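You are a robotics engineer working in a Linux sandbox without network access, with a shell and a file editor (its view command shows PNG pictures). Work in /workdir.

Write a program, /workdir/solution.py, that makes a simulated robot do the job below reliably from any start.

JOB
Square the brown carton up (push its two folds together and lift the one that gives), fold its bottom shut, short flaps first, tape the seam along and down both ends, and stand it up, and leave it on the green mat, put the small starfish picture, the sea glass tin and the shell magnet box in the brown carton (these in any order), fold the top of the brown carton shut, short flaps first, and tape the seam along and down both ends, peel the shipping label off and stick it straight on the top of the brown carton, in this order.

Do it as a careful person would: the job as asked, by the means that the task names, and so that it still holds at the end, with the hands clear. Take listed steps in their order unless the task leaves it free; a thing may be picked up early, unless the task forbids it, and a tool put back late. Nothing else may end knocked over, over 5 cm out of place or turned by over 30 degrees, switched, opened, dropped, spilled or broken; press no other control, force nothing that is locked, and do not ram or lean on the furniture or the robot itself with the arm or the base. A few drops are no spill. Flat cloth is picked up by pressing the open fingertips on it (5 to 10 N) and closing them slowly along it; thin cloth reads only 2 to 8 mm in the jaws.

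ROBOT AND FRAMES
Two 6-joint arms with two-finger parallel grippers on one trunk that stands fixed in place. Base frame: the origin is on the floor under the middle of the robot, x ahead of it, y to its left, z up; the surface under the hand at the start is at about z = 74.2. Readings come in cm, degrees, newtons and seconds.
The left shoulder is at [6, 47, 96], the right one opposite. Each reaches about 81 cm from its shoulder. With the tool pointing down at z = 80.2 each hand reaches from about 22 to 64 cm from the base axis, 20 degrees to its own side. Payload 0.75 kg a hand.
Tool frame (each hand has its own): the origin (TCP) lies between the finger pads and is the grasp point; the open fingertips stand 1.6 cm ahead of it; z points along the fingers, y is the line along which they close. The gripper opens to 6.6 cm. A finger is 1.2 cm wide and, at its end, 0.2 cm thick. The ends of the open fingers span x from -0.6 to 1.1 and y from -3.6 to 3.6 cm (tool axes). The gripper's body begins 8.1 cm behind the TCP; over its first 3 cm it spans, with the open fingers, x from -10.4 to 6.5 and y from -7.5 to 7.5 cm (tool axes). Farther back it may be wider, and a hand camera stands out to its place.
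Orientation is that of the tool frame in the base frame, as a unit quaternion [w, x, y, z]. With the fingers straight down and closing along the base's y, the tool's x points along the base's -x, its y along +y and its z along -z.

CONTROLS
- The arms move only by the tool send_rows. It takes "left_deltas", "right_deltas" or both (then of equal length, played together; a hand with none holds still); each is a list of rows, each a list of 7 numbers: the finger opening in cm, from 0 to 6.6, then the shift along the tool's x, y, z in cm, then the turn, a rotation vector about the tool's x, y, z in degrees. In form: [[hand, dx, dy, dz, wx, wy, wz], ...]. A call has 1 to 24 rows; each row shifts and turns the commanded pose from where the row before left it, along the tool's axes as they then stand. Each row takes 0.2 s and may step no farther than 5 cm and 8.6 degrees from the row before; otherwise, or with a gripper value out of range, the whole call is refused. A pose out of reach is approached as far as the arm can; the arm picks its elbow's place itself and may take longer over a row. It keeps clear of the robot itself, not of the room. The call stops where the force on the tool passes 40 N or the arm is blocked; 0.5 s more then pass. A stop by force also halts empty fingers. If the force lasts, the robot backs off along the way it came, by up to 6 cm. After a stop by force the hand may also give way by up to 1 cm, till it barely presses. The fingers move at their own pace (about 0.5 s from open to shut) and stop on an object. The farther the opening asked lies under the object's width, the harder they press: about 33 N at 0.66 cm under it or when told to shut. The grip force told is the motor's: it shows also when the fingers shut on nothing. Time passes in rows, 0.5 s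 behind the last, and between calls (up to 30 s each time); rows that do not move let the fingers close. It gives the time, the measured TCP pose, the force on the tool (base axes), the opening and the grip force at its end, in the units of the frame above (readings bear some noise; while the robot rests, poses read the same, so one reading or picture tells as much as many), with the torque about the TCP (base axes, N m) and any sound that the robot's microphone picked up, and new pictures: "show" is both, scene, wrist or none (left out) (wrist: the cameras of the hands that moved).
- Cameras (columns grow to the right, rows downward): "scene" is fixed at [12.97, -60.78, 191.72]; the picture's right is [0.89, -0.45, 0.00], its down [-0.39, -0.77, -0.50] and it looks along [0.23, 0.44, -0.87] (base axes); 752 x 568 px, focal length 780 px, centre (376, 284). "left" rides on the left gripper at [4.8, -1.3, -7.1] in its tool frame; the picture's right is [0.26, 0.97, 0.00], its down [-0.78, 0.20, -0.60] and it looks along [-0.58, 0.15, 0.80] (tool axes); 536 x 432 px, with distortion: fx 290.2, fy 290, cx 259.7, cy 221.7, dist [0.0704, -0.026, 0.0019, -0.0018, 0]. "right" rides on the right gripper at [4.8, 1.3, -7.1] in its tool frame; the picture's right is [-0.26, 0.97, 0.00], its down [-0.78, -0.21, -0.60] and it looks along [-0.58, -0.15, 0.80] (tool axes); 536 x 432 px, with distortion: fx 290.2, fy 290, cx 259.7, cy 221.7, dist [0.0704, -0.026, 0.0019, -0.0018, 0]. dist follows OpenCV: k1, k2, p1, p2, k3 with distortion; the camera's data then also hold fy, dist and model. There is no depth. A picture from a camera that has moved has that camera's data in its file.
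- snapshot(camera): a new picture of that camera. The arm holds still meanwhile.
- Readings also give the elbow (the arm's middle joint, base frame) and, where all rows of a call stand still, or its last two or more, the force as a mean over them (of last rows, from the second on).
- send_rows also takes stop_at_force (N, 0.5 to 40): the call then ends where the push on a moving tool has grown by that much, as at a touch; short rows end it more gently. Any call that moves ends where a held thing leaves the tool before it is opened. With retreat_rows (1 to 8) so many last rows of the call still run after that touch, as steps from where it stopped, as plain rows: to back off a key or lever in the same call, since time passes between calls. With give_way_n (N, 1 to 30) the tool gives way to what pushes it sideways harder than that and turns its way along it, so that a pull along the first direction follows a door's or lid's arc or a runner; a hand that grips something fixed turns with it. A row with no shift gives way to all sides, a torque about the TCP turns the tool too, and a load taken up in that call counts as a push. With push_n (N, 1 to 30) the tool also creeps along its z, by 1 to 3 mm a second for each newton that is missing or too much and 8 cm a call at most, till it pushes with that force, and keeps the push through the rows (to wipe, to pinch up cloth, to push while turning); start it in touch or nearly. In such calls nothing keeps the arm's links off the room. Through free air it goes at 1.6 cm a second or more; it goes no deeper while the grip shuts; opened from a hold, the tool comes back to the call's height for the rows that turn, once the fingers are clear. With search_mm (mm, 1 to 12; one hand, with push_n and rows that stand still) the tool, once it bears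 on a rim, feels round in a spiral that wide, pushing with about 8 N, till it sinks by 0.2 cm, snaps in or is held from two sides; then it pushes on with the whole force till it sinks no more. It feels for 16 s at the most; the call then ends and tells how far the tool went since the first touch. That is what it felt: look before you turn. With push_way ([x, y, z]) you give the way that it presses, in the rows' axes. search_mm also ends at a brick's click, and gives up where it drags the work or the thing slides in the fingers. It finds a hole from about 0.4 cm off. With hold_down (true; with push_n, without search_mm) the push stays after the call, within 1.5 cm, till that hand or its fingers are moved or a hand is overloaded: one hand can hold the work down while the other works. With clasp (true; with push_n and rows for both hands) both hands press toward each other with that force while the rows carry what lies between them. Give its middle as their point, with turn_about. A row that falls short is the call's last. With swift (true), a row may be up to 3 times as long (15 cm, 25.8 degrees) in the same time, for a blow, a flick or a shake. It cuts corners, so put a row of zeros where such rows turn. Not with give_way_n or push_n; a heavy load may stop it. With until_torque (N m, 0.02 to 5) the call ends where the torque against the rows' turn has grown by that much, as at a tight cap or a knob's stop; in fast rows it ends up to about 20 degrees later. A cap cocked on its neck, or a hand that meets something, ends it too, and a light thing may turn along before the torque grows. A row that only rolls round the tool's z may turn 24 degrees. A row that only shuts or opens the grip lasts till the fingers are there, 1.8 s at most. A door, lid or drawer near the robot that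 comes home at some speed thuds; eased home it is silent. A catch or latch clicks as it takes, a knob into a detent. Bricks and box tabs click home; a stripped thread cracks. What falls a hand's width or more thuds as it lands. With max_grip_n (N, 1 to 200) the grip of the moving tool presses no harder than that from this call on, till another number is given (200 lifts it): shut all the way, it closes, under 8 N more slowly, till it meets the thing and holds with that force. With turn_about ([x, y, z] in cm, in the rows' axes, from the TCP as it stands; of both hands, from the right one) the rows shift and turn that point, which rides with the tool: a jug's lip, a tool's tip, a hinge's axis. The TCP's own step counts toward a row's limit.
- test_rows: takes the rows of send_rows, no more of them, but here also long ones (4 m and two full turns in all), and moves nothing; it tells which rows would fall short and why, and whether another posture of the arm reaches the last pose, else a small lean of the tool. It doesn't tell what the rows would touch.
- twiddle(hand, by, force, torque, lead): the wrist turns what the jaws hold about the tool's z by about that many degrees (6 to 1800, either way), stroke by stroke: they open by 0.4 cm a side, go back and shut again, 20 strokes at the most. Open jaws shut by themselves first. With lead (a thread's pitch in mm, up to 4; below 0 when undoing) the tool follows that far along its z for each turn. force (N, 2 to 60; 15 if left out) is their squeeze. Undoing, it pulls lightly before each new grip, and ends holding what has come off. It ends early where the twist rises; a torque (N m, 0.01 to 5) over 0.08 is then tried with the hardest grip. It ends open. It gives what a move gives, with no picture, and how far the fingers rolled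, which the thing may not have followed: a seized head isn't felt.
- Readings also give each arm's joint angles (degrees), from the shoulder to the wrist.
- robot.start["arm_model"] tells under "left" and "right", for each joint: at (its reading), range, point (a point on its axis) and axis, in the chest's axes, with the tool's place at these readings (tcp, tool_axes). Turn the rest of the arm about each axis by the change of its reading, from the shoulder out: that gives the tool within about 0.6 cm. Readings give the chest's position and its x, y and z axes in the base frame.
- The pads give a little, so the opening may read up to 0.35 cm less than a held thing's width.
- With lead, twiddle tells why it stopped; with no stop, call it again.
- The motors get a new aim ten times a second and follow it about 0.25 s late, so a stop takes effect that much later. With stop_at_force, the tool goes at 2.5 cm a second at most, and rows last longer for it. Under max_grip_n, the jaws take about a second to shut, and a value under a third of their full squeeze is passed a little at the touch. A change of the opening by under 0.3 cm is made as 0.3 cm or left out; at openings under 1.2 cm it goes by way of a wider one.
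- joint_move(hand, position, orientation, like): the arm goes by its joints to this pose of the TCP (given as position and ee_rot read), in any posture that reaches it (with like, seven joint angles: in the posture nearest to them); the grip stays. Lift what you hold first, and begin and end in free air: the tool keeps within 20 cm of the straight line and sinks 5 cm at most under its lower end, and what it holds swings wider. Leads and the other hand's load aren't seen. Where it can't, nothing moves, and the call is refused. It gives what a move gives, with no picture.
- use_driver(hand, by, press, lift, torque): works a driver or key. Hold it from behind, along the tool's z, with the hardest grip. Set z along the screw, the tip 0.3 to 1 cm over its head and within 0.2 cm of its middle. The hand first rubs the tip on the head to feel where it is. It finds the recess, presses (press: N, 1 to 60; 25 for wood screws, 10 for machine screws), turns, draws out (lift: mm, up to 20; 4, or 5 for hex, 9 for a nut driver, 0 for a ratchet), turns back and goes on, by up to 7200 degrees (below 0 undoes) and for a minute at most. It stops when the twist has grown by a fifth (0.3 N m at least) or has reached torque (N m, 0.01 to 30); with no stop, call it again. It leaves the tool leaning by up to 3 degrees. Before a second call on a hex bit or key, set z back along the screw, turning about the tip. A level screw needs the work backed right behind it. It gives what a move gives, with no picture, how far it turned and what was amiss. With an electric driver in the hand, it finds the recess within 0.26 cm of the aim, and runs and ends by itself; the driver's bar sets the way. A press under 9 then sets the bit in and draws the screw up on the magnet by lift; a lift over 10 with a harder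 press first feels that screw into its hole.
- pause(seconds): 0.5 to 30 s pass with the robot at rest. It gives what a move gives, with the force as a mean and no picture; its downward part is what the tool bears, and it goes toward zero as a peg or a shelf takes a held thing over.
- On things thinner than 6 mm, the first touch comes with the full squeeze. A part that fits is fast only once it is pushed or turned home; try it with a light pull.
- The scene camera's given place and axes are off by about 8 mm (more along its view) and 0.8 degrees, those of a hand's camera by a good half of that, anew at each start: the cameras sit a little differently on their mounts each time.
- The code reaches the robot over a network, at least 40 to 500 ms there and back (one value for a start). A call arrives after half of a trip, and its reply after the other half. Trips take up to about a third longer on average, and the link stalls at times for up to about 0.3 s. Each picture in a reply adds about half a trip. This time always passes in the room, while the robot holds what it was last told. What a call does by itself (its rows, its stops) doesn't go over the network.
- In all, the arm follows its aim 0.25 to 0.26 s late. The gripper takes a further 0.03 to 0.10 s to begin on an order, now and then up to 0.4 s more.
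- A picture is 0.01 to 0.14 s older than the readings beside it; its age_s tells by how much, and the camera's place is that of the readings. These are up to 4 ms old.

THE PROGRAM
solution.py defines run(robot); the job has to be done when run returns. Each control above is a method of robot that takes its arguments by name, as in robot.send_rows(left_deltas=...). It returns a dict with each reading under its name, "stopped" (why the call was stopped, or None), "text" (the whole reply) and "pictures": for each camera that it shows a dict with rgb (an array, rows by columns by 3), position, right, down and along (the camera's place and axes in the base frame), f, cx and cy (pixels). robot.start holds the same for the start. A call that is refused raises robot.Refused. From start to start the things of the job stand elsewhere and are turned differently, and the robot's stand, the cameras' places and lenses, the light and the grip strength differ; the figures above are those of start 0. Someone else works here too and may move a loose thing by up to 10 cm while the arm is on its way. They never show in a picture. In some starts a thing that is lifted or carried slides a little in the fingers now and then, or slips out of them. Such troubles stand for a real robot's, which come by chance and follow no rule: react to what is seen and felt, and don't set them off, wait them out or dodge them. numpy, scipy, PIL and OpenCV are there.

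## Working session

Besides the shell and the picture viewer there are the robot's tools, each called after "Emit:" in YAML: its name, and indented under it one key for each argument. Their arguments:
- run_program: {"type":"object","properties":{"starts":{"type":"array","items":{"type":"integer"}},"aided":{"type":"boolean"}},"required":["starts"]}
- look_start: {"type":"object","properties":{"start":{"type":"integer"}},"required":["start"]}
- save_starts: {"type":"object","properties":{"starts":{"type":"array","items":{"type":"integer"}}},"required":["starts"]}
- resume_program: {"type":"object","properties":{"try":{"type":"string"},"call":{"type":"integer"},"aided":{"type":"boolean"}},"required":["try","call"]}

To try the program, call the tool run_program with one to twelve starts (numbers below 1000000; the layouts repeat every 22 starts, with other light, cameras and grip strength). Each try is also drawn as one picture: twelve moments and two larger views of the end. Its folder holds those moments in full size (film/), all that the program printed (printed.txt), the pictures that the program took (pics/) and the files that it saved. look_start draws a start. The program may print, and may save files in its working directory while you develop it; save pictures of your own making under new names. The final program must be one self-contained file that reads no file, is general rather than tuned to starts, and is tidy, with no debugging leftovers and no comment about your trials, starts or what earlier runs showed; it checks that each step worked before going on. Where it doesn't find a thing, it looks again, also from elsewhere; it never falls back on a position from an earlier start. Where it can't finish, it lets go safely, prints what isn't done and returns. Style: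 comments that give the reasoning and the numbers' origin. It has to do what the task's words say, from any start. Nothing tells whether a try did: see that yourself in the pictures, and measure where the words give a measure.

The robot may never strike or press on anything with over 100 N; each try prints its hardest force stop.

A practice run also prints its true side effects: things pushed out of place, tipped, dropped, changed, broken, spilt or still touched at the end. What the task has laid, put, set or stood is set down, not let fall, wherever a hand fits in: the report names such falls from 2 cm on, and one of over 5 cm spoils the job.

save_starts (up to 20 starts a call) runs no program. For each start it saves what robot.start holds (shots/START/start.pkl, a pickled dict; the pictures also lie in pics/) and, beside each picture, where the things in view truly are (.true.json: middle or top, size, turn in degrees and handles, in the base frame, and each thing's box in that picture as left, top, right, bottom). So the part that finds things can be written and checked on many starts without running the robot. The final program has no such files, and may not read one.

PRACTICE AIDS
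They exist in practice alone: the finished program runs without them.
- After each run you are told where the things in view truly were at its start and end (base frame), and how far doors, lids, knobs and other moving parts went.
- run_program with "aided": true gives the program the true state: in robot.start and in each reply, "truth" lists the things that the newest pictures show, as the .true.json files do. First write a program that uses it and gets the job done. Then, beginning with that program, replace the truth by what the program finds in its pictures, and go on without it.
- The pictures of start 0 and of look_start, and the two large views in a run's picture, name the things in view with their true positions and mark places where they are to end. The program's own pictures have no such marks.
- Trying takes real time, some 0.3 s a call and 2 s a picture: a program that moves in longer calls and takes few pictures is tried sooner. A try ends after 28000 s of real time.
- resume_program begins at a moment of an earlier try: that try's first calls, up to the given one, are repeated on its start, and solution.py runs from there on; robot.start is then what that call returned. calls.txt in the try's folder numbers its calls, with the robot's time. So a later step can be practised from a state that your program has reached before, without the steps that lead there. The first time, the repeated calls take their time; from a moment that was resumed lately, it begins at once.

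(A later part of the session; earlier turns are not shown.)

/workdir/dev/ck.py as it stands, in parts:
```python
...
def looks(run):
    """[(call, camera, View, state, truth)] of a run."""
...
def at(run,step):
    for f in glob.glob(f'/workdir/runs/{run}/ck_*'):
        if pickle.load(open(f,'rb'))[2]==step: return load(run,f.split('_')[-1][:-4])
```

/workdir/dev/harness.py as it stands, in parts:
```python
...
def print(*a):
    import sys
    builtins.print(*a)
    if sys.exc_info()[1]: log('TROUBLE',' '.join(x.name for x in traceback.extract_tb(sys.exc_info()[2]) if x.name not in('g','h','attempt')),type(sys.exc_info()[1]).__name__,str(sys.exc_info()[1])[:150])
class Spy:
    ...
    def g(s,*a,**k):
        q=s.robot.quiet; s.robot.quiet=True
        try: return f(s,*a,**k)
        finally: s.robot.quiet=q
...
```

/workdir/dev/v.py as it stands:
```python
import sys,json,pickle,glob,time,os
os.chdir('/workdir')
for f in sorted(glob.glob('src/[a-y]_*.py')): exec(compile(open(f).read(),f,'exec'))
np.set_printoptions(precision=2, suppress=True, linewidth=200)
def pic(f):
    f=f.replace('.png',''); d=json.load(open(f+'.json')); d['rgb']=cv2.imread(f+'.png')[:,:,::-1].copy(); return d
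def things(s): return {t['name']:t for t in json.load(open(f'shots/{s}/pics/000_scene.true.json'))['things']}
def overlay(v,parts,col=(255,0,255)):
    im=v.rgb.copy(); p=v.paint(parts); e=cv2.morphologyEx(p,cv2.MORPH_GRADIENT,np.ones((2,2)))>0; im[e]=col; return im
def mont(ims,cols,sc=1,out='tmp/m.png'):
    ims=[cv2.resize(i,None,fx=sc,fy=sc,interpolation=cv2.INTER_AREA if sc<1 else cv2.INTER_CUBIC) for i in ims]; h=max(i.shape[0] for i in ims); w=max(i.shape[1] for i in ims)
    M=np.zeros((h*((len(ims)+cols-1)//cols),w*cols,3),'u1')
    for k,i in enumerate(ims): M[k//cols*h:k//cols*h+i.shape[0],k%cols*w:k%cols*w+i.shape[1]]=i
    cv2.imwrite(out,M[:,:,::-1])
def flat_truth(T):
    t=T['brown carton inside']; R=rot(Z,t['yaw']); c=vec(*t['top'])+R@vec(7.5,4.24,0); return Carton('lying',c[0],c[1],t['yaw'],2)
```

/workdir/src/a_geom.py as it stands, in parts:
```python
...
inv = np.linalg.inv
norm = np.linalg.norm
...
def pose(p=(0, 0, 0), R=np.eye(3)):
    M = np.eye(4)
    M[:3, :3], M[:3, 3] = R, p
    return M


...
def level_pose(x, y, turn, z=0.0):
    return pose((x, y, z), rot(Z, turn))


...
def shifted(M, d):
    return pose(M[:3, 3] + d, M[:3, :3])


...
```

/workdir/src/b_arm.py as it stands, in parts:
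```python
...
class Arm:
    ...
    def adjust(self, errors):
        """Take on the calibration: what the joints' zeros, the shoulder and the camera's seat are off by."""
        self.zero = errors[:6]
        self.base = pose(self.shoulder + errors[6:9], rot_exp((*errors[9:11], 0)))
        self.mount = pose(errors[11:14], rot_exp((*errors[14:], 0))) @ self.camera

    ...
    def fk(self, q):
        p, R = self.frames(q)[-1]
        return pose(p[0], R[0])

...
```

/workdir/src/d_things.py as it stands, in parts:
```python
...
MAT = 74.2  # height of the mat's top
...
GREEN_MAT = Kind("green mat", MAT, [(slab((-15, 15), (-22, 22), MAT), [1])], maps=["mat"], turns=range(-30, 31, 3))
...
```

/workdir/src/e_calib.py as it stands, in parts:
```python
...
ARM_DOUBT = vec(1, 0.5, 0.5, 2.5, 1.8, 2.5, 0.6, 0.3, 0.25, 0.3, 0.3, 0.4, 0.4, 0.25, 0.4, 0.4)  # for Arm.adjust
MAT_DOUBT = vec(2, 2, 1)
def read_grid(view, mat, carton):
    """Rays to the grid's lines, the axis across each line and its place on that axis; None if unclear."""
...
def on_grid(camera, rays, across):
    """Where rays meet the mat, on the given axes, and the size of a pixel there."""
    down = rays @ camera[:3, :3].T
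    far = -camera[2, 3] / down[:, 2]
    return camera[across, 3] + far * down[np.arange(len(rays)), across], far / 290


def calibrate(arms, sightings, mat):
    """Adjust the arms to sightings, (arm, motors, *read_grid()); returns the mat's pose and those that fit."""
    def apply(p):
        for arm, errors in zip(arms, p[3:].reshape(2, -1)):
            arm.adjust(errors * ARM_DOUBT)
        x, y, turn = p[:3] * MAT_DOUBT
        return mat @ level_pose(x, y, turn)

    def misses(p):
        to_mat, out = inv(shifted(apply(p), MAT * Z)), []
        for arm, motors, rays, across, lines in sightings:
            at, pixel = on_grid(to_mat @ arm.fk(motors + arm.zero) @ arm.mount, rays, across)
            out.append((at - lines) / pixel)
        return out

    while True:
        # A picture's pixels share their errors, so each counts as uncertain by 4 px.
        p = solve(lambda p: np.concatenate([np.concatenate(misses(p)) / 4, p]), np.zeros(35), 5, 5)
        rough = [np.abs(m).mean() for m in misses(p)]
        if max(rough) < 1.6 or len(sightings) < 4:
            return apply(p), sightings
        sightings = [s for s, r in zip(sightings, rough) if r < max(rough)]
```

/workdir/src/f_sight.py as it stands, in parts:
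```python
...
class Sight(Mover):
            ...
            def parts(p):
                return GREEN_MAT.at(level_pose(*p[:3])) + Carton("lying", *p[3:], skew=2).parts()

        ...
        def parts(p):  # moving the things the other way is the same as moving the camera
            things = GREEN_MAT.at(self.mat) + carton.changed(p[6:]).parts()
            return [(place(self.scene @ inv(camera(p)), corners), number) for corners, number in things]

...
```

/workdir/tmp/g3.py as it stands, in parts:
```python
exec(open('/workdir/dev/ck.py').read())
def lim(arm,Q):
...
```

```bash
cd /workdir; cat > tmp/c1.py <<'E'
exec(open('/workdir/dev/ck.py').read())
L=looks('076_start31'); ims=[]
for n,cam,make,st,tr in L:
    if n>106: break
    if cam!='scene':
        v=make(); im=overlay(v,GREEN_MAT.at(st['mat'])+st['carton'].parts()); P=v.pose.copy(); g=read_grid(v,st['mat'],st['carton'])
        print(n,cam,P[:3,3],g is not None, None if g is None else (len(g[0]),[ (g[1]==k).sum() for k in (0,1)]))
        cv2.putText(im,'%d %s %s'%(n,cam,g is not None),(5,25),0,0.8,(255,255,0),2); ims.append(im)
mont(ims,5,0.7)
E
python3 tmp/c1.py; grep -h "calib \[" runs/07[456]_*/log.txt | cut -c1-150
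```

```text
12 left [ 7.   5.3 98.2] False None
17 left [43.6 37.6 97. ] False None
23 left [ 51.6  29.2 100.3] True (374, [np.int64(119), np.int64(255)])
28 left [39.9 35.  95.4] True (369, [np.int64(129), np.int64(240)])
33 left [11.6 -0.2 99.6] False None
37 left [ 57.3  13.4 102.9] False None
42 left [42.9 32.9 94.6] True (375, [np.int64(124), np.int64(251)])
46 left [30.  30.4 97.6] True (375, [np.int64(100), np.int64(275)])
51 left [40.9 32.7 93. ] True (375, [np.int64(137), np.int64(238)])
59 right [ 34.1 -40.2  96.9] False None
64 right [ 6.4  8.5 98.9] False None
69 right [ 37.1 -40.3  99.9] False None
74 right [ 22.7 -38.3  98.2] False None
78 right [ 18.2  -1.2 103.3] True (366, [np.int64(156), np.int64(210)])
83 right [ 22.    3.2 104.6] True (375, [np.int64(160), np.int64(215)])
88 right [ 60.5 -15.1  94. ] True (373, [np.int64(193), np.int64(180)])
93 right [ 24.7 -34.5  96.6] False None
96 right [ 8.   0.4 99.4] False None
101 right [ 34.5 -34.   96.5] False None
   calib [5, 5] mat [ 0.1 -0.4] -0.3 [-1.   0.2 -0.5  3.8 -0.   1.9] [-0.   0.1 -0.3 -1.   1.2  2.1]
   calib [9, 9] mat [-0.1 -0.4] -0.4 [-0.9  0.  -0.2  3.8  0.   1.9] [-0.1  0.1 -0.3 -1.   1.2  2.2]
   calib [5, 5] mat [-0.  -0.2] -0.1 [-0.2 -0.2 -0.4  1.   1.5 -1.8] [ 1.1  0.1 -0.6 -3.6  0.7  5.8]
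   calib [5, 5] mat [0.3 0.5] 0.7 [ 0.1 -0.2  0.3 -1.9  0.7 -2.2] [ 0.2  0.1 -0.2  2.2 -1.4  2.2]
   calib [9, 9] mat [0.3 0.7] 0.7 [-0.1 -0.2  0.4 -1.9  0.7 -2.4] [ 0.1  0.5 -0.6  2.1 -1.5  2. ]
   calib [5, 5] mat [0.1 0.7] 0.6 [ 0.7 -0.2  0.2 -3.8  1.3  0.3] [ 0.8  0.3 -0.2 -0.  -2.1 -2.4]
   calib [9, 9] mat [0.3 0.6] 0.6 [ 0.5  0.  -0.1 -3.7  1.4  0.2] [ 0.6  0.2 -0.1  0.  -2.1 -2.6]
   calib [5, 5] mat [0.3 0.4] 0.4 [-0.5 -0.3  0.1 -0.1  0.2 -0.6] [-1.4  0.3  0.2  4.6 -1.3 -0.1]
   calib [5, 5] mat [-0.3 -0.4] -0.6 [ 0.7  0.1  0.5 -0.3 -1.2 -2.6] [ 0.   0.1 -0.1 -1.6  2.8 -0.2]
   calib [5, 5] mat [-0.1 -0.4] -0.5 [-0.9  0.  -0.2  3.8  0.1  1.8] [ 0.1 -0.1 -0.1 -1.2  1.2  2.5]
   calib [9, 9] mat [-0.1 -0.4] -0.5 [-0.9  0.1 -0.2  3.8  0.1  1.9] [-0.1  0.2 -0.4 -1.1  1.2  2. ]
   calib [5, 5] mat [ 0.1 -0.3] -0.2 [-0.3  0.1 -0.7  1.   1.5 -1.9] [ 0.8  0.3 -0.6 -3.6  0.7  5.6]
   calib [9, 9] mat [-0.1 -0.3] -0.2 [-0.1 -0.2 -0.5  1.   1.5 -1.7] [ 1.   0.2 -0.5 -3.6  0.7  5.7]
   calib [5, 4] mat [0.3 0.5] 0.6 [-0.  -0.1  0.5 -1.7  0.7 -2.4] [ 0.1 -0.1 -0.   2.2 -1.4  2. ]
   calib [9, 8] mat [0.2 0.6] 0.7 [ 0.1 -0.4  0.5 -1.7  0.7 -2.3] [ 0.1  0.1 -0.4  2.1 -1.4  1.9]
   calib [5, 5] mat [ 0.  -0.2] -0.3 [ 0.7  0.4  0.2 -2.1 -2.1  2.8] [-0.3  0.1  0.4 -0.3  1.5  1.9]
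   calib [9, 9] mat [-0.1 -0.2] -0.4 [ 1.   0.5  0.2 -2.1 -2.1  3. ] [-0.2  0.5  0.  -0.2  1.5  2.1]
   calib [5, 5] mat [-0.1  0. ] -0.2 [-0.8 -0.2  0.2  2.1 -0.   4.8] [-1.4 -0.1 -0.2  3.7  0.8  0. ]
   calib [9, 9] mat [-0.1  0.1] -0.1 [-0.7 -0.3  0.3  2.  -0.1  5.2] [-1.2  0.1 -0.2  3.7  0.8  0. ]
   calib [5, 5] mat [0.1 0.3] 0.1 [-0.3 -0.4  0.1 -0.   0.2 -0.7] [-1.2 -0.2  0.3  4.7 -1.2  0.3]
   calib [9, 9] mat [0.2 0.5] 0.4 [-0.5 -0.6  0.2 -0.1  0.2 -0.6] [-1.2 -0.1  0.4  4.8 -1.3 -0.1]
   calib [5, 5] mat [-0.   0.2] 0.3 [ 1.2  0.1 -0.4 -4.   0.9  0.3] [ 0.8  0.1 -0.  -2.1 -0.   2.1]
   calib [9, 9] mat [-0.1  0.2] 0.1 [ 1.2 -0.1 -0.3 -4.   0.9  0.1] [ 1.   0.3 -0.  -2.1 -0.   2.5]
   calib [5, 5] mat [-0.2 -0. ] 0.0 [-0.5 -0.5  0.2  1.   1.5  2.1] [ 0.1 -0.1  0.7 -0.3 -1.1 -1.4]
   calib [9, 9] mat [-0.2  0. ] 0.1 [-0.5 -0.6  0.2  0.9  1.5  2.3] [ 0.2 -0.1  0.6 -0.3 -1.1 -1.4]
   calib [5, 5] mat [-0.3 -0.2] -0.3 [ 0.1 -0.1  0.3  1.   0.6 -5.3] [ 1.3 -0.2 -0.1 -4.4  0.1  4.1]
   calib [9, 9] mat [-0.1 -0.2] -0.1 [-0.  -0.1  0.2  1.1  0.6 -5.3] [ 1.3  0.2 -0.4 -4.4  0.1  3.9]
   calib [5, 5] mat [-0.4 -0.4] -0.6 [ 0.7  0.2  0.6 -0.3 -1.2 -2.6] [-0.   0.1  0.  -1.6  2.8 -0.2]
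   calib [9, 9] mat [-0.4 -0.4] -0.5 [ 0.7  0.   0.5 -0.3 -1.2 -2.5] [ 0.   0.2 -0.1 -1.6  2.8 -0.3]
   calib [5, 5] mat [0.1 0.3] 0.4 [ 1.2  0.1 -0.4 -4.6  1.2  0.7] [ 0.6  0.1  0.2 -0.7 -1.8 -0.6]
   calib [9, 9] mat [0.2 0.5] 0.5 [ 0.9  0.  -0.3 -4.6  1.2  0.6] [ 0.6  0.1  0.2 -0.7 -1.8 -0.6]
   calib [5, 5] mat [0.9 0.2] 0.5 [ 0.   0.3 -0.6 -1.3 -1.  -4.3] [-0.5 -0.6 -0.4  1.1  0.4  2.8]
   calib [9, 9] mat [0.5 0.2] 0.2 [ 0.3  0.2 -0.6 -1.3 -1.  -4.2] [-0.3  0.1 -0.6  1.1  0.1  2.9]
   calib [5, 5] mat [-0.3  0.2] -0.1 [ 0.3  0.4 -0.  -1.1  0.1  1.4] [-0.7 -0.1  0.3  2.5  1.1 -0.9]
   calib [9, 9] mat [-0.2  0.3] -0.0 [ 0.3  0.5 -0.  -1.1  0.2  1.7] [-0.7 -0.   0.2  2.5  1.1 -0.9]
   calib [5, 5] mat [-0.5  0. ] -0.2 [ 0.6  0.2  0.2 -1.5  0.4 -2. ] [-0.3 -0.1  0.7  0.5  1.4  2.6]
   calib [9, 9] mat [-0.5  0.1] -0.1 [ 0.6  0.5  0.1 -1.5  0.4 -2. ] [-0.3 -0.4  0.8  0.5  1.4  2.6]
   calib [5, 3] mat [0.1 0.3] 0.0 [ 0.7 -0.   0.6 -2.6 -1.9  1.1] [-1.4 -0.3 -0.   4.3  2.  -0.8]
   calib [9, 7] mat [0.1 0.2] -0.0 [ 0.8  0.3  0.2 -2.7 -1.9  1.3] [-1.6 -0.2 -0.   4.2  2.  -0.8]
   calib [5, 5] mat [-0.6 -0.3] -0.3 [-0.4 -0.2  0.5  2.7  0.5 -1.5] [ 0.5  0.4 -0.4 -2.8  2.4  1.2]
   calib [9, 9] mat [-0.5 -0.4] -0.5 [-0.5 -0.2  0.5  2.8  0.5 -1.9] [ 0.5  0.4 -0.3 -3.   2.5  1.4]
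   calib [5, 5] mat [0.3 0.4] 0.5 [ 0.5 -0.1 -0.1 -3.6  1.4  0.1] [ 0.5  0.2 -0.1  0.  -2.1 -2.6]
   calib [9, 9] mat [0.3 0.6] 0.6 [ 0.5 -0.2  0.  -3.6  1.4  0.1] [ 0.6  0.1 -0.2  0.  -2.1 -2.7]
   calib [5, 5] mat [-0.1 -0.3] -0.4 [-1.  -0.1 -0.   3.8  0.   2.5] [ 0.1 -0.2 -0.2 -1.1  1.2  1.9]
   calib [9, 9] mat [-0.1 -0.4] -0.4 [-0.8  0.1 -0.2  3.9  0.   2.7] [-0.  -0.1 -0.2 -1.1  1.2  1.9]
   calib [5, 5] mat [ 0.1 -0.4] -0.3 [-0.2 -0.2 -0.5  1.1  1.5 -2. ] [ 0.7  0.2 -0.4 -3.5  0.7  5.1]
   calib [9, 9] mat [-0.1 -0.2] -0.0 [-0.1 -0.2 -0.5  0.9  1.5 -1.7] [ 1.   0.7 -0.7 -3.5  0.7  5.2]
   calib [5, 5] mat [0.2 0.5] 0.3 [-0.5 -0.3  0.1 -0.   0.3 -0.8] [-1.3  0.2  0.1  4.7 -1.2  0.1]
   calib [9, 9] mat [0.2 0.6] 0.4 [-0.5 -0.4  0.1 -0.1  0.3 -0.6] [-1.1  0.2  0.2  4.7 -1.2  0.2]
   calib [5, 5] mat [-0.2 -0.4] 0.0 [ 0.2 -0.1 -0.   1.1  0.7 -5. ] [ 1.3 -0.1  0.1 -4.2  0.1  3.1]
   calib [9, 9] mat [-0.2 -0.2] -0.1 [-0.1 -0.   0.3  1.   0.6 -5.5] [ 1.3 -0.1 -0.1 -4.3  0.1  3.3]
   calib [5, 3] mat [1.4 1. ] 1.0 [-0.5  0.1 -0.5 -1.3 -0.9 -4.3] [-0.8 -3.1  0.4  1.1  0.5  1.2]
   calib [5, 5] mat [0.2 0.6] 0.8 [-0.1  0.   0.4 -1.7  0.7 -2.6] [ 0.  -0.1 -0.1  2.2 -1.4  2.1]
   calib [9, 9] mat [0.2 0.7] 0.7 [-0.1  0.2  0.3 -1.8  0.7 -2.6] [ 0.1  0.2 -0.5  2.1 -1.4  2.3]
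   calib [5, 5] mat [0.2 0.5] 0.2 [ 1.   0.1 -0.3 -4.6  1.2  0.5] [ 0.5  0.3 -0.1 -0.7 -1.8 -0.5]
   calib [9, 9] mat [0.2 0.5] 0.3 [ 0.9  0.3 -0.4 -4.6  1.2  0.5] [ 0.7  0.1 -0.  -0.7 -1.8 -0.4]
```

View /workdir/tmp/m.png

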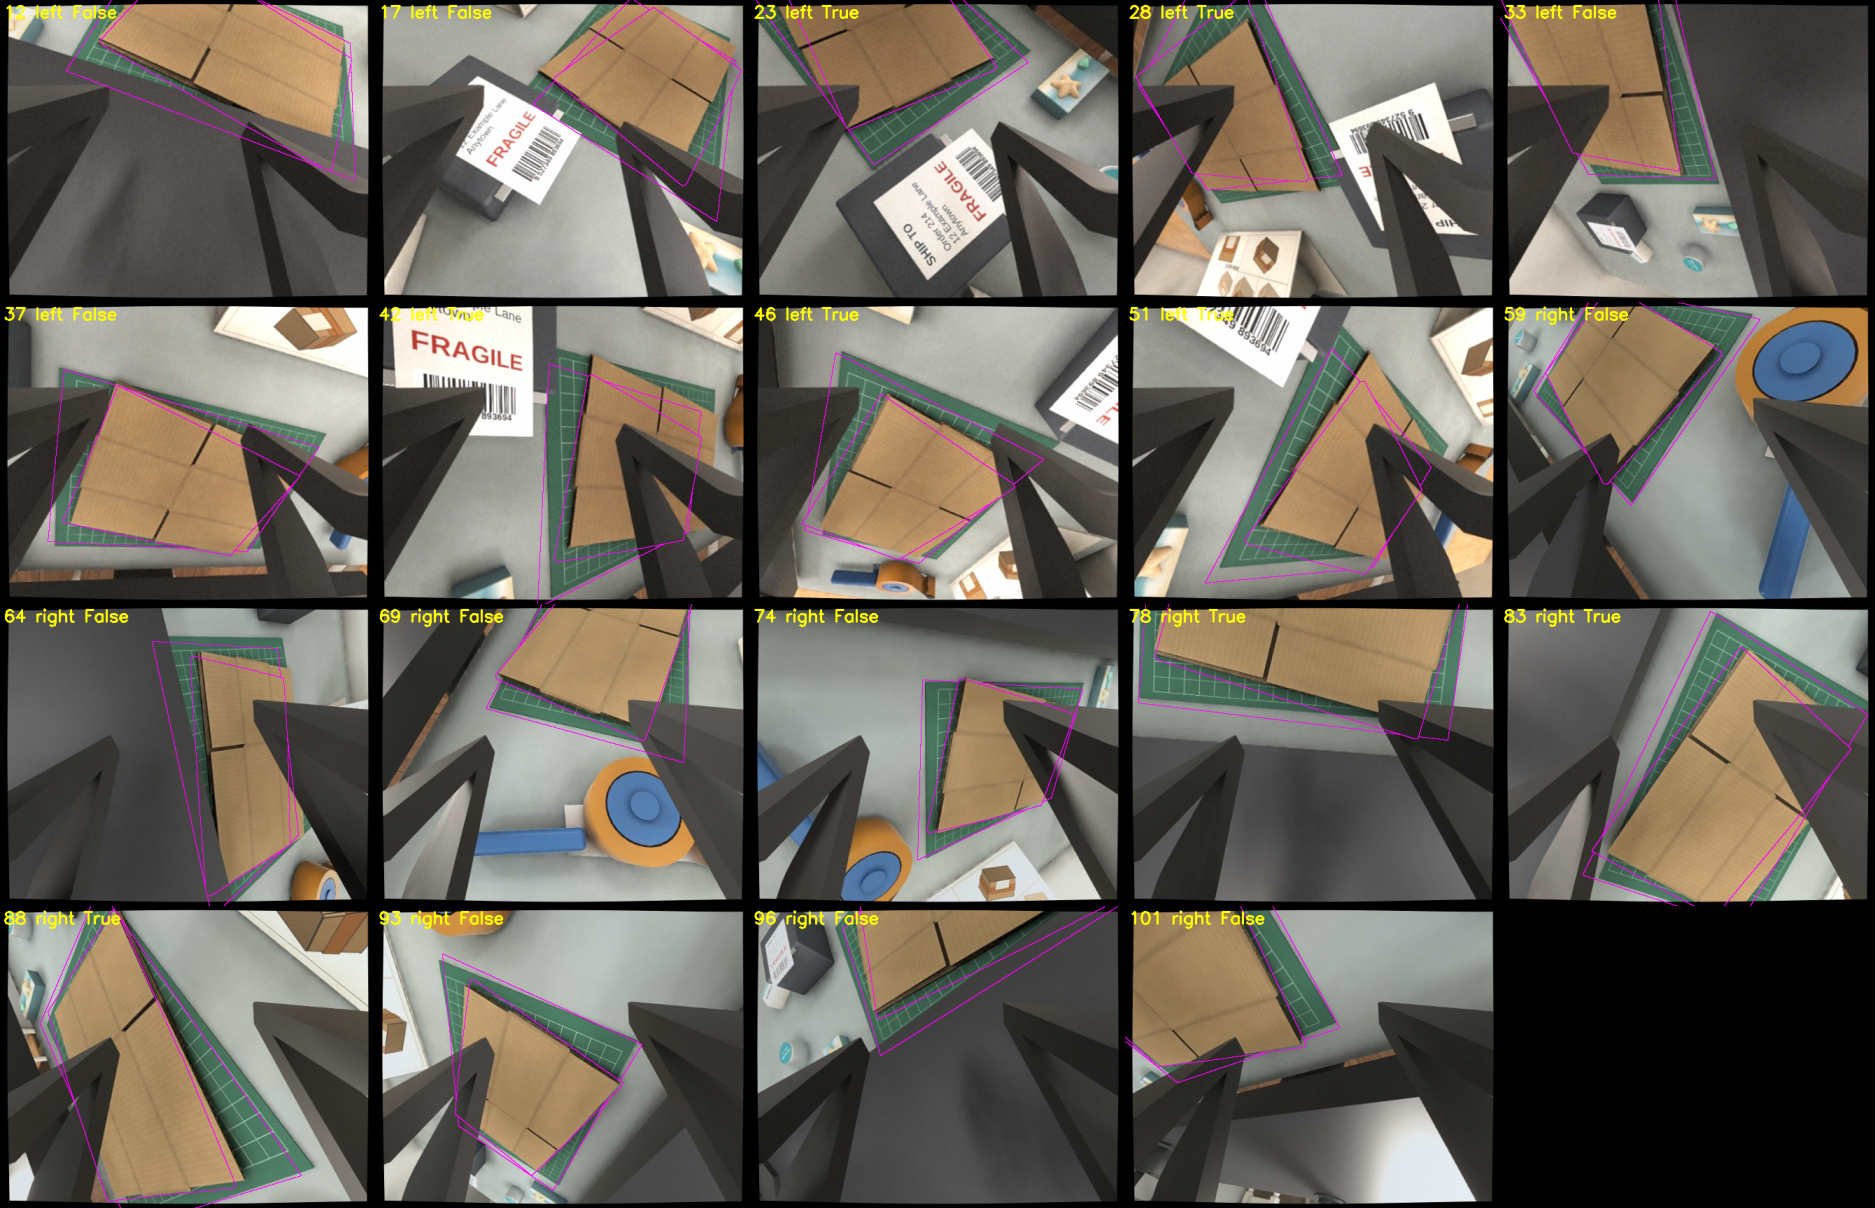

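```bash
cd /workdir; cat > tmp/c2.py <<'E'
exec(open('/workdir/dev/ck.py').read())
j=at('076_start31','survey'); k=at('075_start9','fold')
print(j.mat[:2,3],k.mat[:2,3])
for arm,motors,rays,across,lines in j.sightings:
    for J in (j,k):
        a=J.left if arm.name=='left' else J.right
        at_,px=on_grid(inv(shifted(J.mat,MAT*Z))@a.fk(motors+a.zero)@a.mount,rays,across)
        print(arm.name,[np.round(np.median((at_-lines)[across==q]),2) for q in (0,1)],'%.2f'%np.abs((at_-lines)/px).mean(),end=' | ')
    print()
print(j.right.base[:3,3],k.right.base[:3,3], j.right.mount[:3,3],k.right.mount[:3,3])
E
python3 tmp/c2.py
```

```text
[39.2 -0.5] [38.3 -1.3]Traceback (most recent call last):
  File "/workdir/tmp/c2.py", line 8, in <module>
    print(arm.name,[np.round(np.median((at_-lines)[across==q]),2) for q in (0,1)],'%.2f'%np.abs((at_-lines)/px).mean(),end=' | ')
    ~~~~~^^^^^^^^^^^^^^^^^^^^^^^^^^^^^^^^^^^^^^^^^^^^^^^^^^^^^^^^^^^^^^^^^^^^^^^^^^^^^^^^^^^^^^^^^^^^^^^^^^^^^^^^^^^^^^^^^^^^^^^^
TypeError: print() got an unexpected keyword argument 'end'
```

```bash
cd /workdir; echo "print=builtins.print" >> dev/ck.py; python3 tmp/c2.py
```

```text
[39.2 -0.5] [38.3 -1.3]
left [np.float64(0.01), np.float64(-0.0)] 0.53 | left [np.float64(0.28), np.float64(-0.22)] 2.41 | 
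left [np.float64(0.0), np.float64(-0.01)] 0.57 | left [np.float64(-0.31), np.float64(-0.28)] 3.12 | 
left [np.float64(-0.03), np.float64(0.02)] 0.67 | left [np.float64(0.07), np.float64(0.37)] 3.15 | 
left [np.float64(-0.0), np.float64(0.01)] 0.57 | left [np.float64(-0.26), np.float64(-0.07)] 1.40 | 
left [np.float64(0.03), np.float64(-0.01)] 0.69 | left [np.float64(-0.05), np.float64(0.32)] 2.89 | 
right [np.float64(-0.01), np.float64(0.03)] 1.13 | right [np.float64(-0.25), np.float64(3.07)] 17.01 | 
right [np.float64(-0.01), np.float64(-0.04)] 0.95 | right [np.float64(-0.64), np.float64(-0.39)] 5.11 | 
right [np.float64(0.0), np.float64(0.0)] 0.80 | right [np.float64(-0.36), np.float64(0.01)] 4.38 | 
[  5.8 -47.4  96.2] [  6.2 -47.2  95.1] [ 4.5  2.2 -3.1] [ 5.2  1.4 -7.2]
```

```bash
cd /workdir; python3 - <<'E'
import re
f='src/e_calib.py'; s=open(f).read()
i=s.index('def calibrate(arms')
s=s[:i]+'''def calibrate(arms, sightings, mat):
    """Adjust the arms to sightings, (arm, motors, *read_grid()); returns the mat's pose and those that fit."""
    def apply(p):
        for arm, errors in zip(arms, p[3:].reshape(2, -1)):
            arm.adjust(errors * ARM_DOUBT)
        x, y, turn = p[:3] * MAT_DOUBT
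        return mat @ level_pose(x, y, turn)

    def misses(p, sightings):
        to_mat, out = inv(shifted(apply(p), MAT * Z)), []
        for arm, motors, rays, across, lines in sightings:
            at, pixel = on_grid(to_mat @ arm.fk(motors + arm.zero) @ arm.mount, rays, across)
            out.append((at - lines) / pixel)
        return out

    def fit(sightings):
        """A cell that is miscounted shows as misses of over 1.6 px, or as errors beyond all doubt: a strain over 1."""
        # A picture's pixels share their errors, so each counts as uncertain by 4 px.
        p = solve(lambda p: np.concatenate([*misses(p, sightings), 4 * p]) / 4, np.zeros(35), 5, 5)
        return max(norm(p) / 9, *(np.abs(m).mean() / 1.6 for m in misses(p, sightings))), p, sightings

    strain, p, sightings = fit(sightings)
    while strain > 1 and len(sightings) > 1:
        fits = [fit(sightings[:k] + sightings[k + 1:]) for k in range(len(sightings))]
        strain, p, sightings = min(fits, key=lambda f: f[0])
    return apply(p), sightings
'''
open(f,'w').write(s+'\n\n')
E
cat > tmp/c3.py <<'E'
exec(open('/workdir/dev/ck.py').read())
S0=solve; last=[]
def solve(*a): 
    p=S0(*a); last.append(p); return p
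for r in sorted(glob.glob('runs/07[56]_*')):
    r=r[5:]; out=r
    for step in ('survey','fold'):
        j=at(r,step)
        if j is None: continue
        last.clear(); t=time.time(); z=j.right.zero.copy()
        m,s=calibrate(j.arms,j.sightings,j.mat); out+=' | %d->%d |p| %.1f max %.1f %.1fs'%(len(j.sightings),len(s),norm(last[0]),abs(last[0]).max(),time.time()-t)
        if len(s)<len(j.sightings): out+=str(j.right.zero)
    print(out)
E
python3 tmp/c3.py
```

```text
075_start0 | 10->10 |p| 4.1 max 1.8 0.3s | 18->18 |p| 4.4 max 2.0 0.5s
075_start1 | 10->10 |p| 4.5 max 2.2 0.3s | 18->18 |p| 4.5 max 2.3 0.5s
075_start10 | 9->9 |p| 3.6 max 1.3 0.2s | 17->17 |p| 3.8 max 1.4 0.3s
075_start11 | 10->10 |p| 4.3 max 1.5 0.3s | 18->18 |p| 4.0 max 1.2 0.4s
075_start12 | 10->10 |p| 3.8 max 1.9 0.3s | 18->18 |p| 4.1 max 2.1 0.4s
075_start3 | 10->10 |p| 3.6 max 1.9 0.3s | 18->18 |p| 4.2 max 1.9 0.4s
075_start4 | 10->10 |p| 3.7 max 1.6 0.2s | 18->18 |p| 3.8 max 1.6 0.3s
075_start5 | 10->10 |p| 4.0 max 2.4 0.3s | 18->18 |p| 4.0 max 2.3 0.4s
075_start6 | 10->10 |p| 4.1 max 2.1 0.3s | 18->18 |p| 4.3 max 2.1 0.3s
075_start7 | 10->10 |p| 4.6 max 2.5 0.2s | 18->18 |p| 4.6 max 2.8 0.4s
075_start8 | 10->10 |p| 4.4 max 2.2 0.2s | 18->18 |p| 4.7 max 2.4 0.4s
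075_start9 | 10->10 |p| 7.1 max 5.0 0.2s | 18->18 |p| 7.4 max 3.8 0.4s
076_start13 | 10->10 |p| 3.2 max 1.1 0.2s | 18->18 |p| 3.6 max 1.3 0.4s
076_start14 | 10->10 |p| 3.4 max 1.6 0.2s | 18->18 |p| 4.0 max 1.9 0.4s
076_start17 | 8->8 |p| 5.1 max 2.2 0.2s | 16->16 |p| 5.6 max 2.1 0.4s
076_start19 | 10->10 |p| 3.2 max 1.4 0.2s | 18->18 |p| 3.4 max 1.4 0.4s
076_start2 | 10->10 |p| 3.9 max 2.1 0.2s | 18->18 |p| 5.2 max 2.1 0.4s
076_start22 | 10->10 |p| 3.7 max 1.8 0.2s | 18->18 |p| 3.6 max 1.6 0.4s
076_start23 | 10->10 |p| 4.5 max 2.0 0.2s | 18->18 |p| 5.2 max 2.1 0.4s
076_start25 | 10->10 |p| 3.8 max 1.9 0.2s | 18->18 |p| 4.2 max 1.9 0.4s
076_start28 | 10->10 |p| 4.2 max 2.0 0.2s | 18->18 |p| 4.6 max 2.2 0.3s
076_start31 | 8->7 |p| 18.0 max 15.4 1.2s[-0.1  0.  -0.2  0.5 -0.   2.4]
076_start32 | 10->10 |p| 3.3 max 1.4 0.2s | 18->18 |p| 3.7 max 1.4 0.4s
076_start8 | 10->10 |p| 4.5 max 2.3 0.2s | 18->18 |p| 4.7 max 2.6 0.3s
```

```bash
cd /workdir; cat > tmp/c4.py <<'E'
exec(open('/workdir/dev/ck.py').read())
S0=solve; last=[]
def solve(f,*a): 
    p=S0(f,*a); last.append((p,f(p))); return p
for r,step in (('075_start9','survey'),('075_start9','fold'),('076_start17','fold'),('076_start2','fold')):
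    j=at(r,step); S=j.sightings; print(r,step)
    for k in range(-1,len(S)):
        last.clear(); m,s=calibrate(j.arms,[x for i,x in enumerate(S) if i!=k],j.mat); p,m_=last[0]
        if k<0: c0=(m_**2).sum()
        if k<0 or c0-(m_**2).sum()>8: print(k,S[k][0].name,'|p| %.1f cost %.0f'%(norm(p),(m_**2).sum()),m[:2,3],j.right.zero,j.right.mount[:3,3],j.left.mount[:3,3])
E
python3 tmp/c4.py
```

```text
075_start9 survey
-1 right |p| 7.1 cost 374 [38.6 -1.3] [-0.6 -0.6 -0.4  1.1  0.4  2.8] [ 4.8  1.7 -6.6] [ 4.4 -1.2 -7.2]
0 left |p| 7.8 cost 309 [38.5 -1.6] [-0.4 -0.7 -0.4  1.1  0.4  2.7] [ 4.8  1.7 -6.6] [ 4.3 -1.1 -6.9]
1 left |p| 7.5 cost 341 [38.6 -1.3] [-0.6 -0.6 -0.4  1.1  0.4  2.8] [ 4.8  1.7 -6.6] [ 4.5 -0.9 -7.3]
2 left |p| 7.1 cost 264 [38.6 -1.2] [-0.6 -0.6 -0.4  1.1  0.4  2.8] [ 4.8  1.7 -6.6] [ 4.5 -1.3 -7.2]
3 left |p| 7.6 cost 325 [38.5 -1.3] [-0.4 -0.6 -0.4  1.1  0.4  2.8] [ 4.8  1.7 -6.6] [ 4.4 -0.9 -7.1]
4 left |p| 7.5 cost 339 [38.5 -1.2] [-0.4 -0.6 -0.4  1.1  0.4  2.8] [ 4.8  1.7 -6.6] [ 4.7 -1.  -7.4]
5 right |p| 7.0 cost 354 [38.5 -1.4] [-0.7 -0.9 -0.2  1.2  0.4  2.7] [ 4.8  1.7 -6.9] [ 4.4 -1.2 -7.2]
6 right |p| 7.1 cost 314 [38.4 -1.1] [-0.1 -0.7 -0.4  0.8  0.3  3.5] [ 4.7  1.7 -6.5] [ 4.4 -1.2 -7.2]
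7 right |p| 3.6 cost 199 [38.3 -1.5] [-0.1 -0.2 -0.4  0.6  0.   2.9] [ 4.7  0.9 -7.2] [ 4.4 -1.2 -7.2]
8 right |p| 7.3 cost 318 [38.9 -1.3] [-0.8 -0.4 -0.7  1.2  0.5  2.5] [ 4.9  1.8 -6.6] [ 4.4 -1.2 -7.2]
9 right |p| 7.7 cost 329 [38.7 -1.2] [-0.8 -0.7 -0.6  1.4  0.4  2.3] [ 4.6  1.6 -6.3] [ 4.4 -1.2 -7.2]
075_start9 fold
-1 right |p| 7.4 cost 686 [38.3 -1.3] [-0.3  0.1 -0.6  1.1  0.1  2.9] [ 5.2  1.4 -7.2] [ 4.4 -1.2 -7.2]
0 left |p| 7.4 cost 667 [38.3 -1.3] [-0.3  0.1 -0.6  1.1  0.1  2.9] [ 5.2  1.4 -7.2] [ 4.4 -1.3 -7.2]
1 left |p| 7.4 cost 664 [38.3 -1.3] [-0.3  0.1 -0.6  1.1  0.1  2.9] [ 5.2  1.4 -7.2] [ 4.4 -1.2 -7.3]
2 left |p| 7.4 cost 578 [38.4 -1.3] [-0.3  0.1 -0.6  1.1  0.1  2.9] [ 5.2  1.4 -7.2] [ 4.4 -1.3 -7.2]
3 left |p| 7.5 cost 648 [38.3 -1.3] [-0.2  0.1 -0.6  1.1  0.1  2.9] [ 5.2  1.4 -7.2] [ 4.4 -1.1 -7.1]
4 left |p| 7.4 cost 670 [38.3 -1.3] [-0.3  0.1 -0.6  1.1  0.1  2.9] [ 5.2  1.4 -7.2] [ 4.4 -1.2 -7.2]
5 right |p| 8.0 cost 638 [38.3 -1.4] [-0.3 -0.2 -0.3  1.2  0.   2.8] [ 5.2  1.4 -7.3] [ 4.4 -1.2 -7.2]
6 right |p| 7.7 cost 636 [38.3 -1.3] [-0.2  0.3 -0.7  1.   0.   3.2] [ 5.1  1.5 -7.2] [ 4.4 -1.2 -7.2]
7 right |p| 3.5 cost 322 [38.2 -1.5] [-0.1 -0.1 -0.5  0.6  0.   2.8] [ 4.7  0.9 -7.1] [ 4.4 -1.2 -7.2]
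8 right |p| 7.1 cost 631 [38.4 -1.2] [-0.4  0.1 -0.7  1.1  0.1  2.8] [ 5.2  1.3 -7.1] [ 4.4 -1.2 -7.2]
9 right |p| 7.6 cost 642 [38.4 -1.2] [-0.3  0.  -0.6  1.1  0.1  2.9] [ 5.2  1.4 -7.1] [ 4.4 -1.2 -7.2]
10 left |p| 7.4 cost 670 [38.3 -1.3] [-0.3  0.1 -0.6  1.1  0.1  2.9] [ 5.2  1.4 -7.2] [ 4.4 -1.3 -7.3]
11 left |p| 7.4 cost 672 [38.3 -1.3] [-0.3  0.1 -0.6  1.1  0.1  2.9] [ 5.2  1.4 -7.2] [ 4.4 -1.2 -7.2]
12 left |p| 7.4 cost 665 [38.3 -1.3] [-0.3  0.1 -0.6  1.1  0.1  2.9] [ 5.2  1.4 -7.2] [ 4.4 -1.2 -7.2]
13 left |p| 7.4 cost 676 [38.3 -1.3] [-0.3  0.1 -0.6  1.1  0.1  2.9] [ 5.2  1.4 -7.2] [ 4.4 -1.2 -7.2]
14 right |p| 7.4 cost 637 [38.3 -1.3] [-0.2  0.1 -0.6  1.   0.1  3. ] [ 5.2  1.4 -7.1] [ 4.4 -1.2 -7.2]
15 right |p| 7.5 cost 611 [38.4 -1.4] [-0.5 -0.1 -0.4  1.1  0.2  2.7] [ 5.1  1.3 -7.4] [ 4.4 -1.2 -7.2]
16 right |p| 7.6 cost 652 [38.3 -1.3] [-0.3 -0.1 -0.5  1.   0.   3. ] [ 5.2  1.4 -7.2] [ 4.4 -1.2 -7.2]
17 right |p| 7.1 cost 613 [38.3 -1.3] [-0.4 -0.4 -0.3  1.1  0.   3.1] [ 5.   1.5 -7.1] [ 4.4 -1.2 -7.2]
076_start17 fold
-1 right |p| 5.6 cost 208 [47.9 -6.3] [-1.6 -0.2 -0.   4.2  2.  -0.8] [ 5.4  2.  -7.6] [ 5.  -1.  -6.6]
0 left |p| 5.6 cost 194 [47.9 -6.3] [-1.6 -0.2 -0.   4.2  2.  -0.8] [ 5.4  2.  -7.6] [ 5.  -1.  -6.6]
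1 left |p| 5.5 cost 197 [47.9 -6.3] [-1.6 -0.2 -0.   4.2  2.  -0.8] [ 5.4  2.  -7.6] [ 5.  -1.  -6.6]
2 left |p| 5.6 cost 199 [47.9 -6.3] [-1.6 -0.2 -0.   4.2  2.  -0.8] [ 5.4  2.  -7.6] [ 5.  -1.  -6.6]
3 left |p| 5.6 cost 195 [47.9 -6.3] [-1.6 -0.2 -0.   4.2  2.  -0.8] [ 5.4  2.  -7.6] [ 5.  -1.1 -6.6]
4 left |p| 5.6 cost 191 [47.9 -6.3] [-1.6 -0.2 -0.   4.2  2.  -0.8] [ 5.4  2.  -7.6] [ 5.  -1.  -6.6]
5 right |p| 5.7 cost 197 [47.9 -6.3] [-1.7 -0.1 -0.1  4.2  2.  -0.9] [ 5.5  2.  -7.7] [ 5.  -1.  -6.6]
6 right |p| 5.6 cost 194 [47.9 -6.3] [-1.6 -0.1 -0.1  4.2  2.  -0.8] [ 5.4  1.9 -7.6] [ 5.  -1.  -6.6]
7 right |p| 5.6 cost 194 [47.9 -6.3] [-1.6 -0.1 -0.   4.3  2.  -0.9] [ 5.4  1.9 -7.6] [ 5.  -1.  -6.6]
8 left |p| 5.5 cost 198 [47.9 -6.3] [-1.6 -0.2 -0.   4.2  2.  -0.8] [ 5.4  2.  -7.6] [ 5.  -1.  -6.6]
9 left |p| 5.6 cost 196 [47.9 -6.3] [-1.6 -0.2 -0.   4.2  2.  -0.8] [ 5.4  2.  -7.6] [ 5.  -1.  -6.6]
10 left |p| 5.6 cost 195 [47.9 -6.3] [-1.6 -0.2 -0.   4.2  2.  -0.8] [ 5.4  2.  -7.6] [ 5.  -1.  -6.6]
11 left |p| 5.6 cost 192 [47.9 -6.3] [-1.6 -0.2 -0.   4.2  2.  -0.8] [ 5.4  2.  -7.6] [ 5.  -1.  -6.6]
12 right |p| 5.6 cost 193 [47.8 -6.3] [-1.6 -0.2  0.1  4.2  2.  -0.8] [ 5.4  2.  -7.6] [ 5.  -1.  -6.6]
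13 right |p| 5.5 cost 196 [47.9 -6.3] [-1.6 -0.2 -0.1  4.3  2.  -0.9] [ 5.5  2.  -7.5] [ 5.  -1.  -6.6]
14 right |p| 5.6 cost 190 [47.8 -6.3] [-1.5 -0.1 -0.   4.2  2.  -0.7] [ 5.4  2.  -7.6] [ 5.  -1.  -6.6]
15 right |p| 5.5 cost 195 [47.9 -6.3] [-1.5 -0.1 -0.1  4.2  2.  -0.7] [ 5.5  2.  -7.6] [ 5.  -1.  -6.6]
076_start2 fold
-1 right |p| 5.2 cost 279 [42.7 -1.7] [ 1.   0.7 -0.7 -3.5  0.7  5.2] [ 4.9  1.1 -6.8] [ 4.8 -0.9 -7. ]
0 left |p| 5.2 cost 269 [42.7 -1.7] [ 1.   0.7 -0.7 -3.5  0.7  5.2] [ 4.9  1.1 -6.8] [ 4.8 -0.9 -7. ]
1 left |p| 5.2 cost 269 [42.7 -1.7] [ 1.   0.7 -0.7 -3.5  0.7  5.2] [ 4.9  1.1 -6.8] [ 4.8 -0.9 -6.9]
2 left |p| 5.2 cost 268 [42.7 -1.7] [ 1.   0.7 -0.7 -3.5  0.7  5.2] [ 4.9  1.1 -6.8] [ 4.8 -0.9 -7. ]
3 left |p| 5.2 cost 269 [42.7 -1.7] [ 1.   0.7 -0.7 -3.5  0.7  5.2] [ 4.9  1.1 -6.8] [ 4.8 -0.9 -7. ]
4 left |p| 5.0 cost 255 [42.7 -1.7] [ 1.   0.7 -0.7 -3.5  0.7  5.2] [ 4.9  1.1 -6.8] [ 4.8 -0.9 -7. ]
5 right |p| 4.9 cost 259 [42.7 -1.7] [ 1.   0.2 -0.5 -3.5  0.7  5.2] [ 4.9  1.1 -6.8] [ 4.8 -0.9 -7. ]
6 right |p| 5.1 cost 248 [42.8 -1.7] [ 1.   0.6 -0.8 -3.6  0.7  5.1] [ 4.9  1.  -6.8] [ 4.8 -0.9 -7. ]
7 right |p| 5.2 cost 247 [42.7 -1.7] [ 1.1  0.8 -0.8 -3.6  0.7  5.3] [ 4.9  1.  -6.9] [ 4.8 -0.9 -7. ]
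8 right |p| 5.1 cost 259 [42.7 -1.7] [ 1.   0.7 -0.8 -3.5  0.7  5.1] [ 5.   1.1 -6.8] [ 4.8 -0.9 -7. ]
9 right |p| 5.2 cost 261 [42.7 -1.7] [ 1.   0.7 -0.8 -3.5  0.7  5.2] [ 5.   1.1 -6.9] [ 4.8 -0.9 -7. ]
10 left |p| 5.1 cost 252 [42.8 -1.7] [ 1.   0.7 -0.7 -3.5  0.7  5.2] [ 4.9  1.1 -6.8] [ 4.8 -0.9 -7.1]
11 left |p| 5.2 cost 258 [42.7 -1.7] [ 1.   0.7 -0.7 -3.5  0.7  5.2] [ 4.9  1.1 -6.8] [ 4.7 -0.9 -6.9]
12 left |p| 5.2 cost 261 [42.7 -1.7] [ 1.   0.7 -0.7 -3.5  0.7  5.2] [ 4.9  1.1 -6.8] [ 4.7 -0.9 -6.9]
13 left |p| 5.1 cost 253 [42.8 -1.7] [ 0.9  0.7 -0.7 -3.5  0.7  5.2] [ 4.9  1.1 -6.8] [ 4.7 -0.9 -7. ]
14 right |p| 4.8 cost 251 [42.7 -1.8] [ 1.   0.5 -0.6 -3.6  0.7  5.1] [ 5.   1.1 -6.9] [ 4.8 -0.9 -7. ]
15 right |p| 5.0 cost 260 [42.7 -1.7] [ 1.   0.4 -0.7 -3.5  0.7  5.2] [ 4.9  1.  -6.8] [ 4.8 -0.9 -7. ]
16 right |p| 5.2 cost 265 [42.8 -1.7] [ 1.   0.6 -0.7 -3.5  0.7  5.1] [ 4.9  1.1 -6.9] [ 4.8 -0.9 -7. ]
17 right |p| 5.2 cost 270 [42.7 -1.7] [ 1.   0.7 -0.7 -3.5  0.7  5.2] [ 4.9  1.1 -6.8] [ 4.8 -0.9 -7. ]
```

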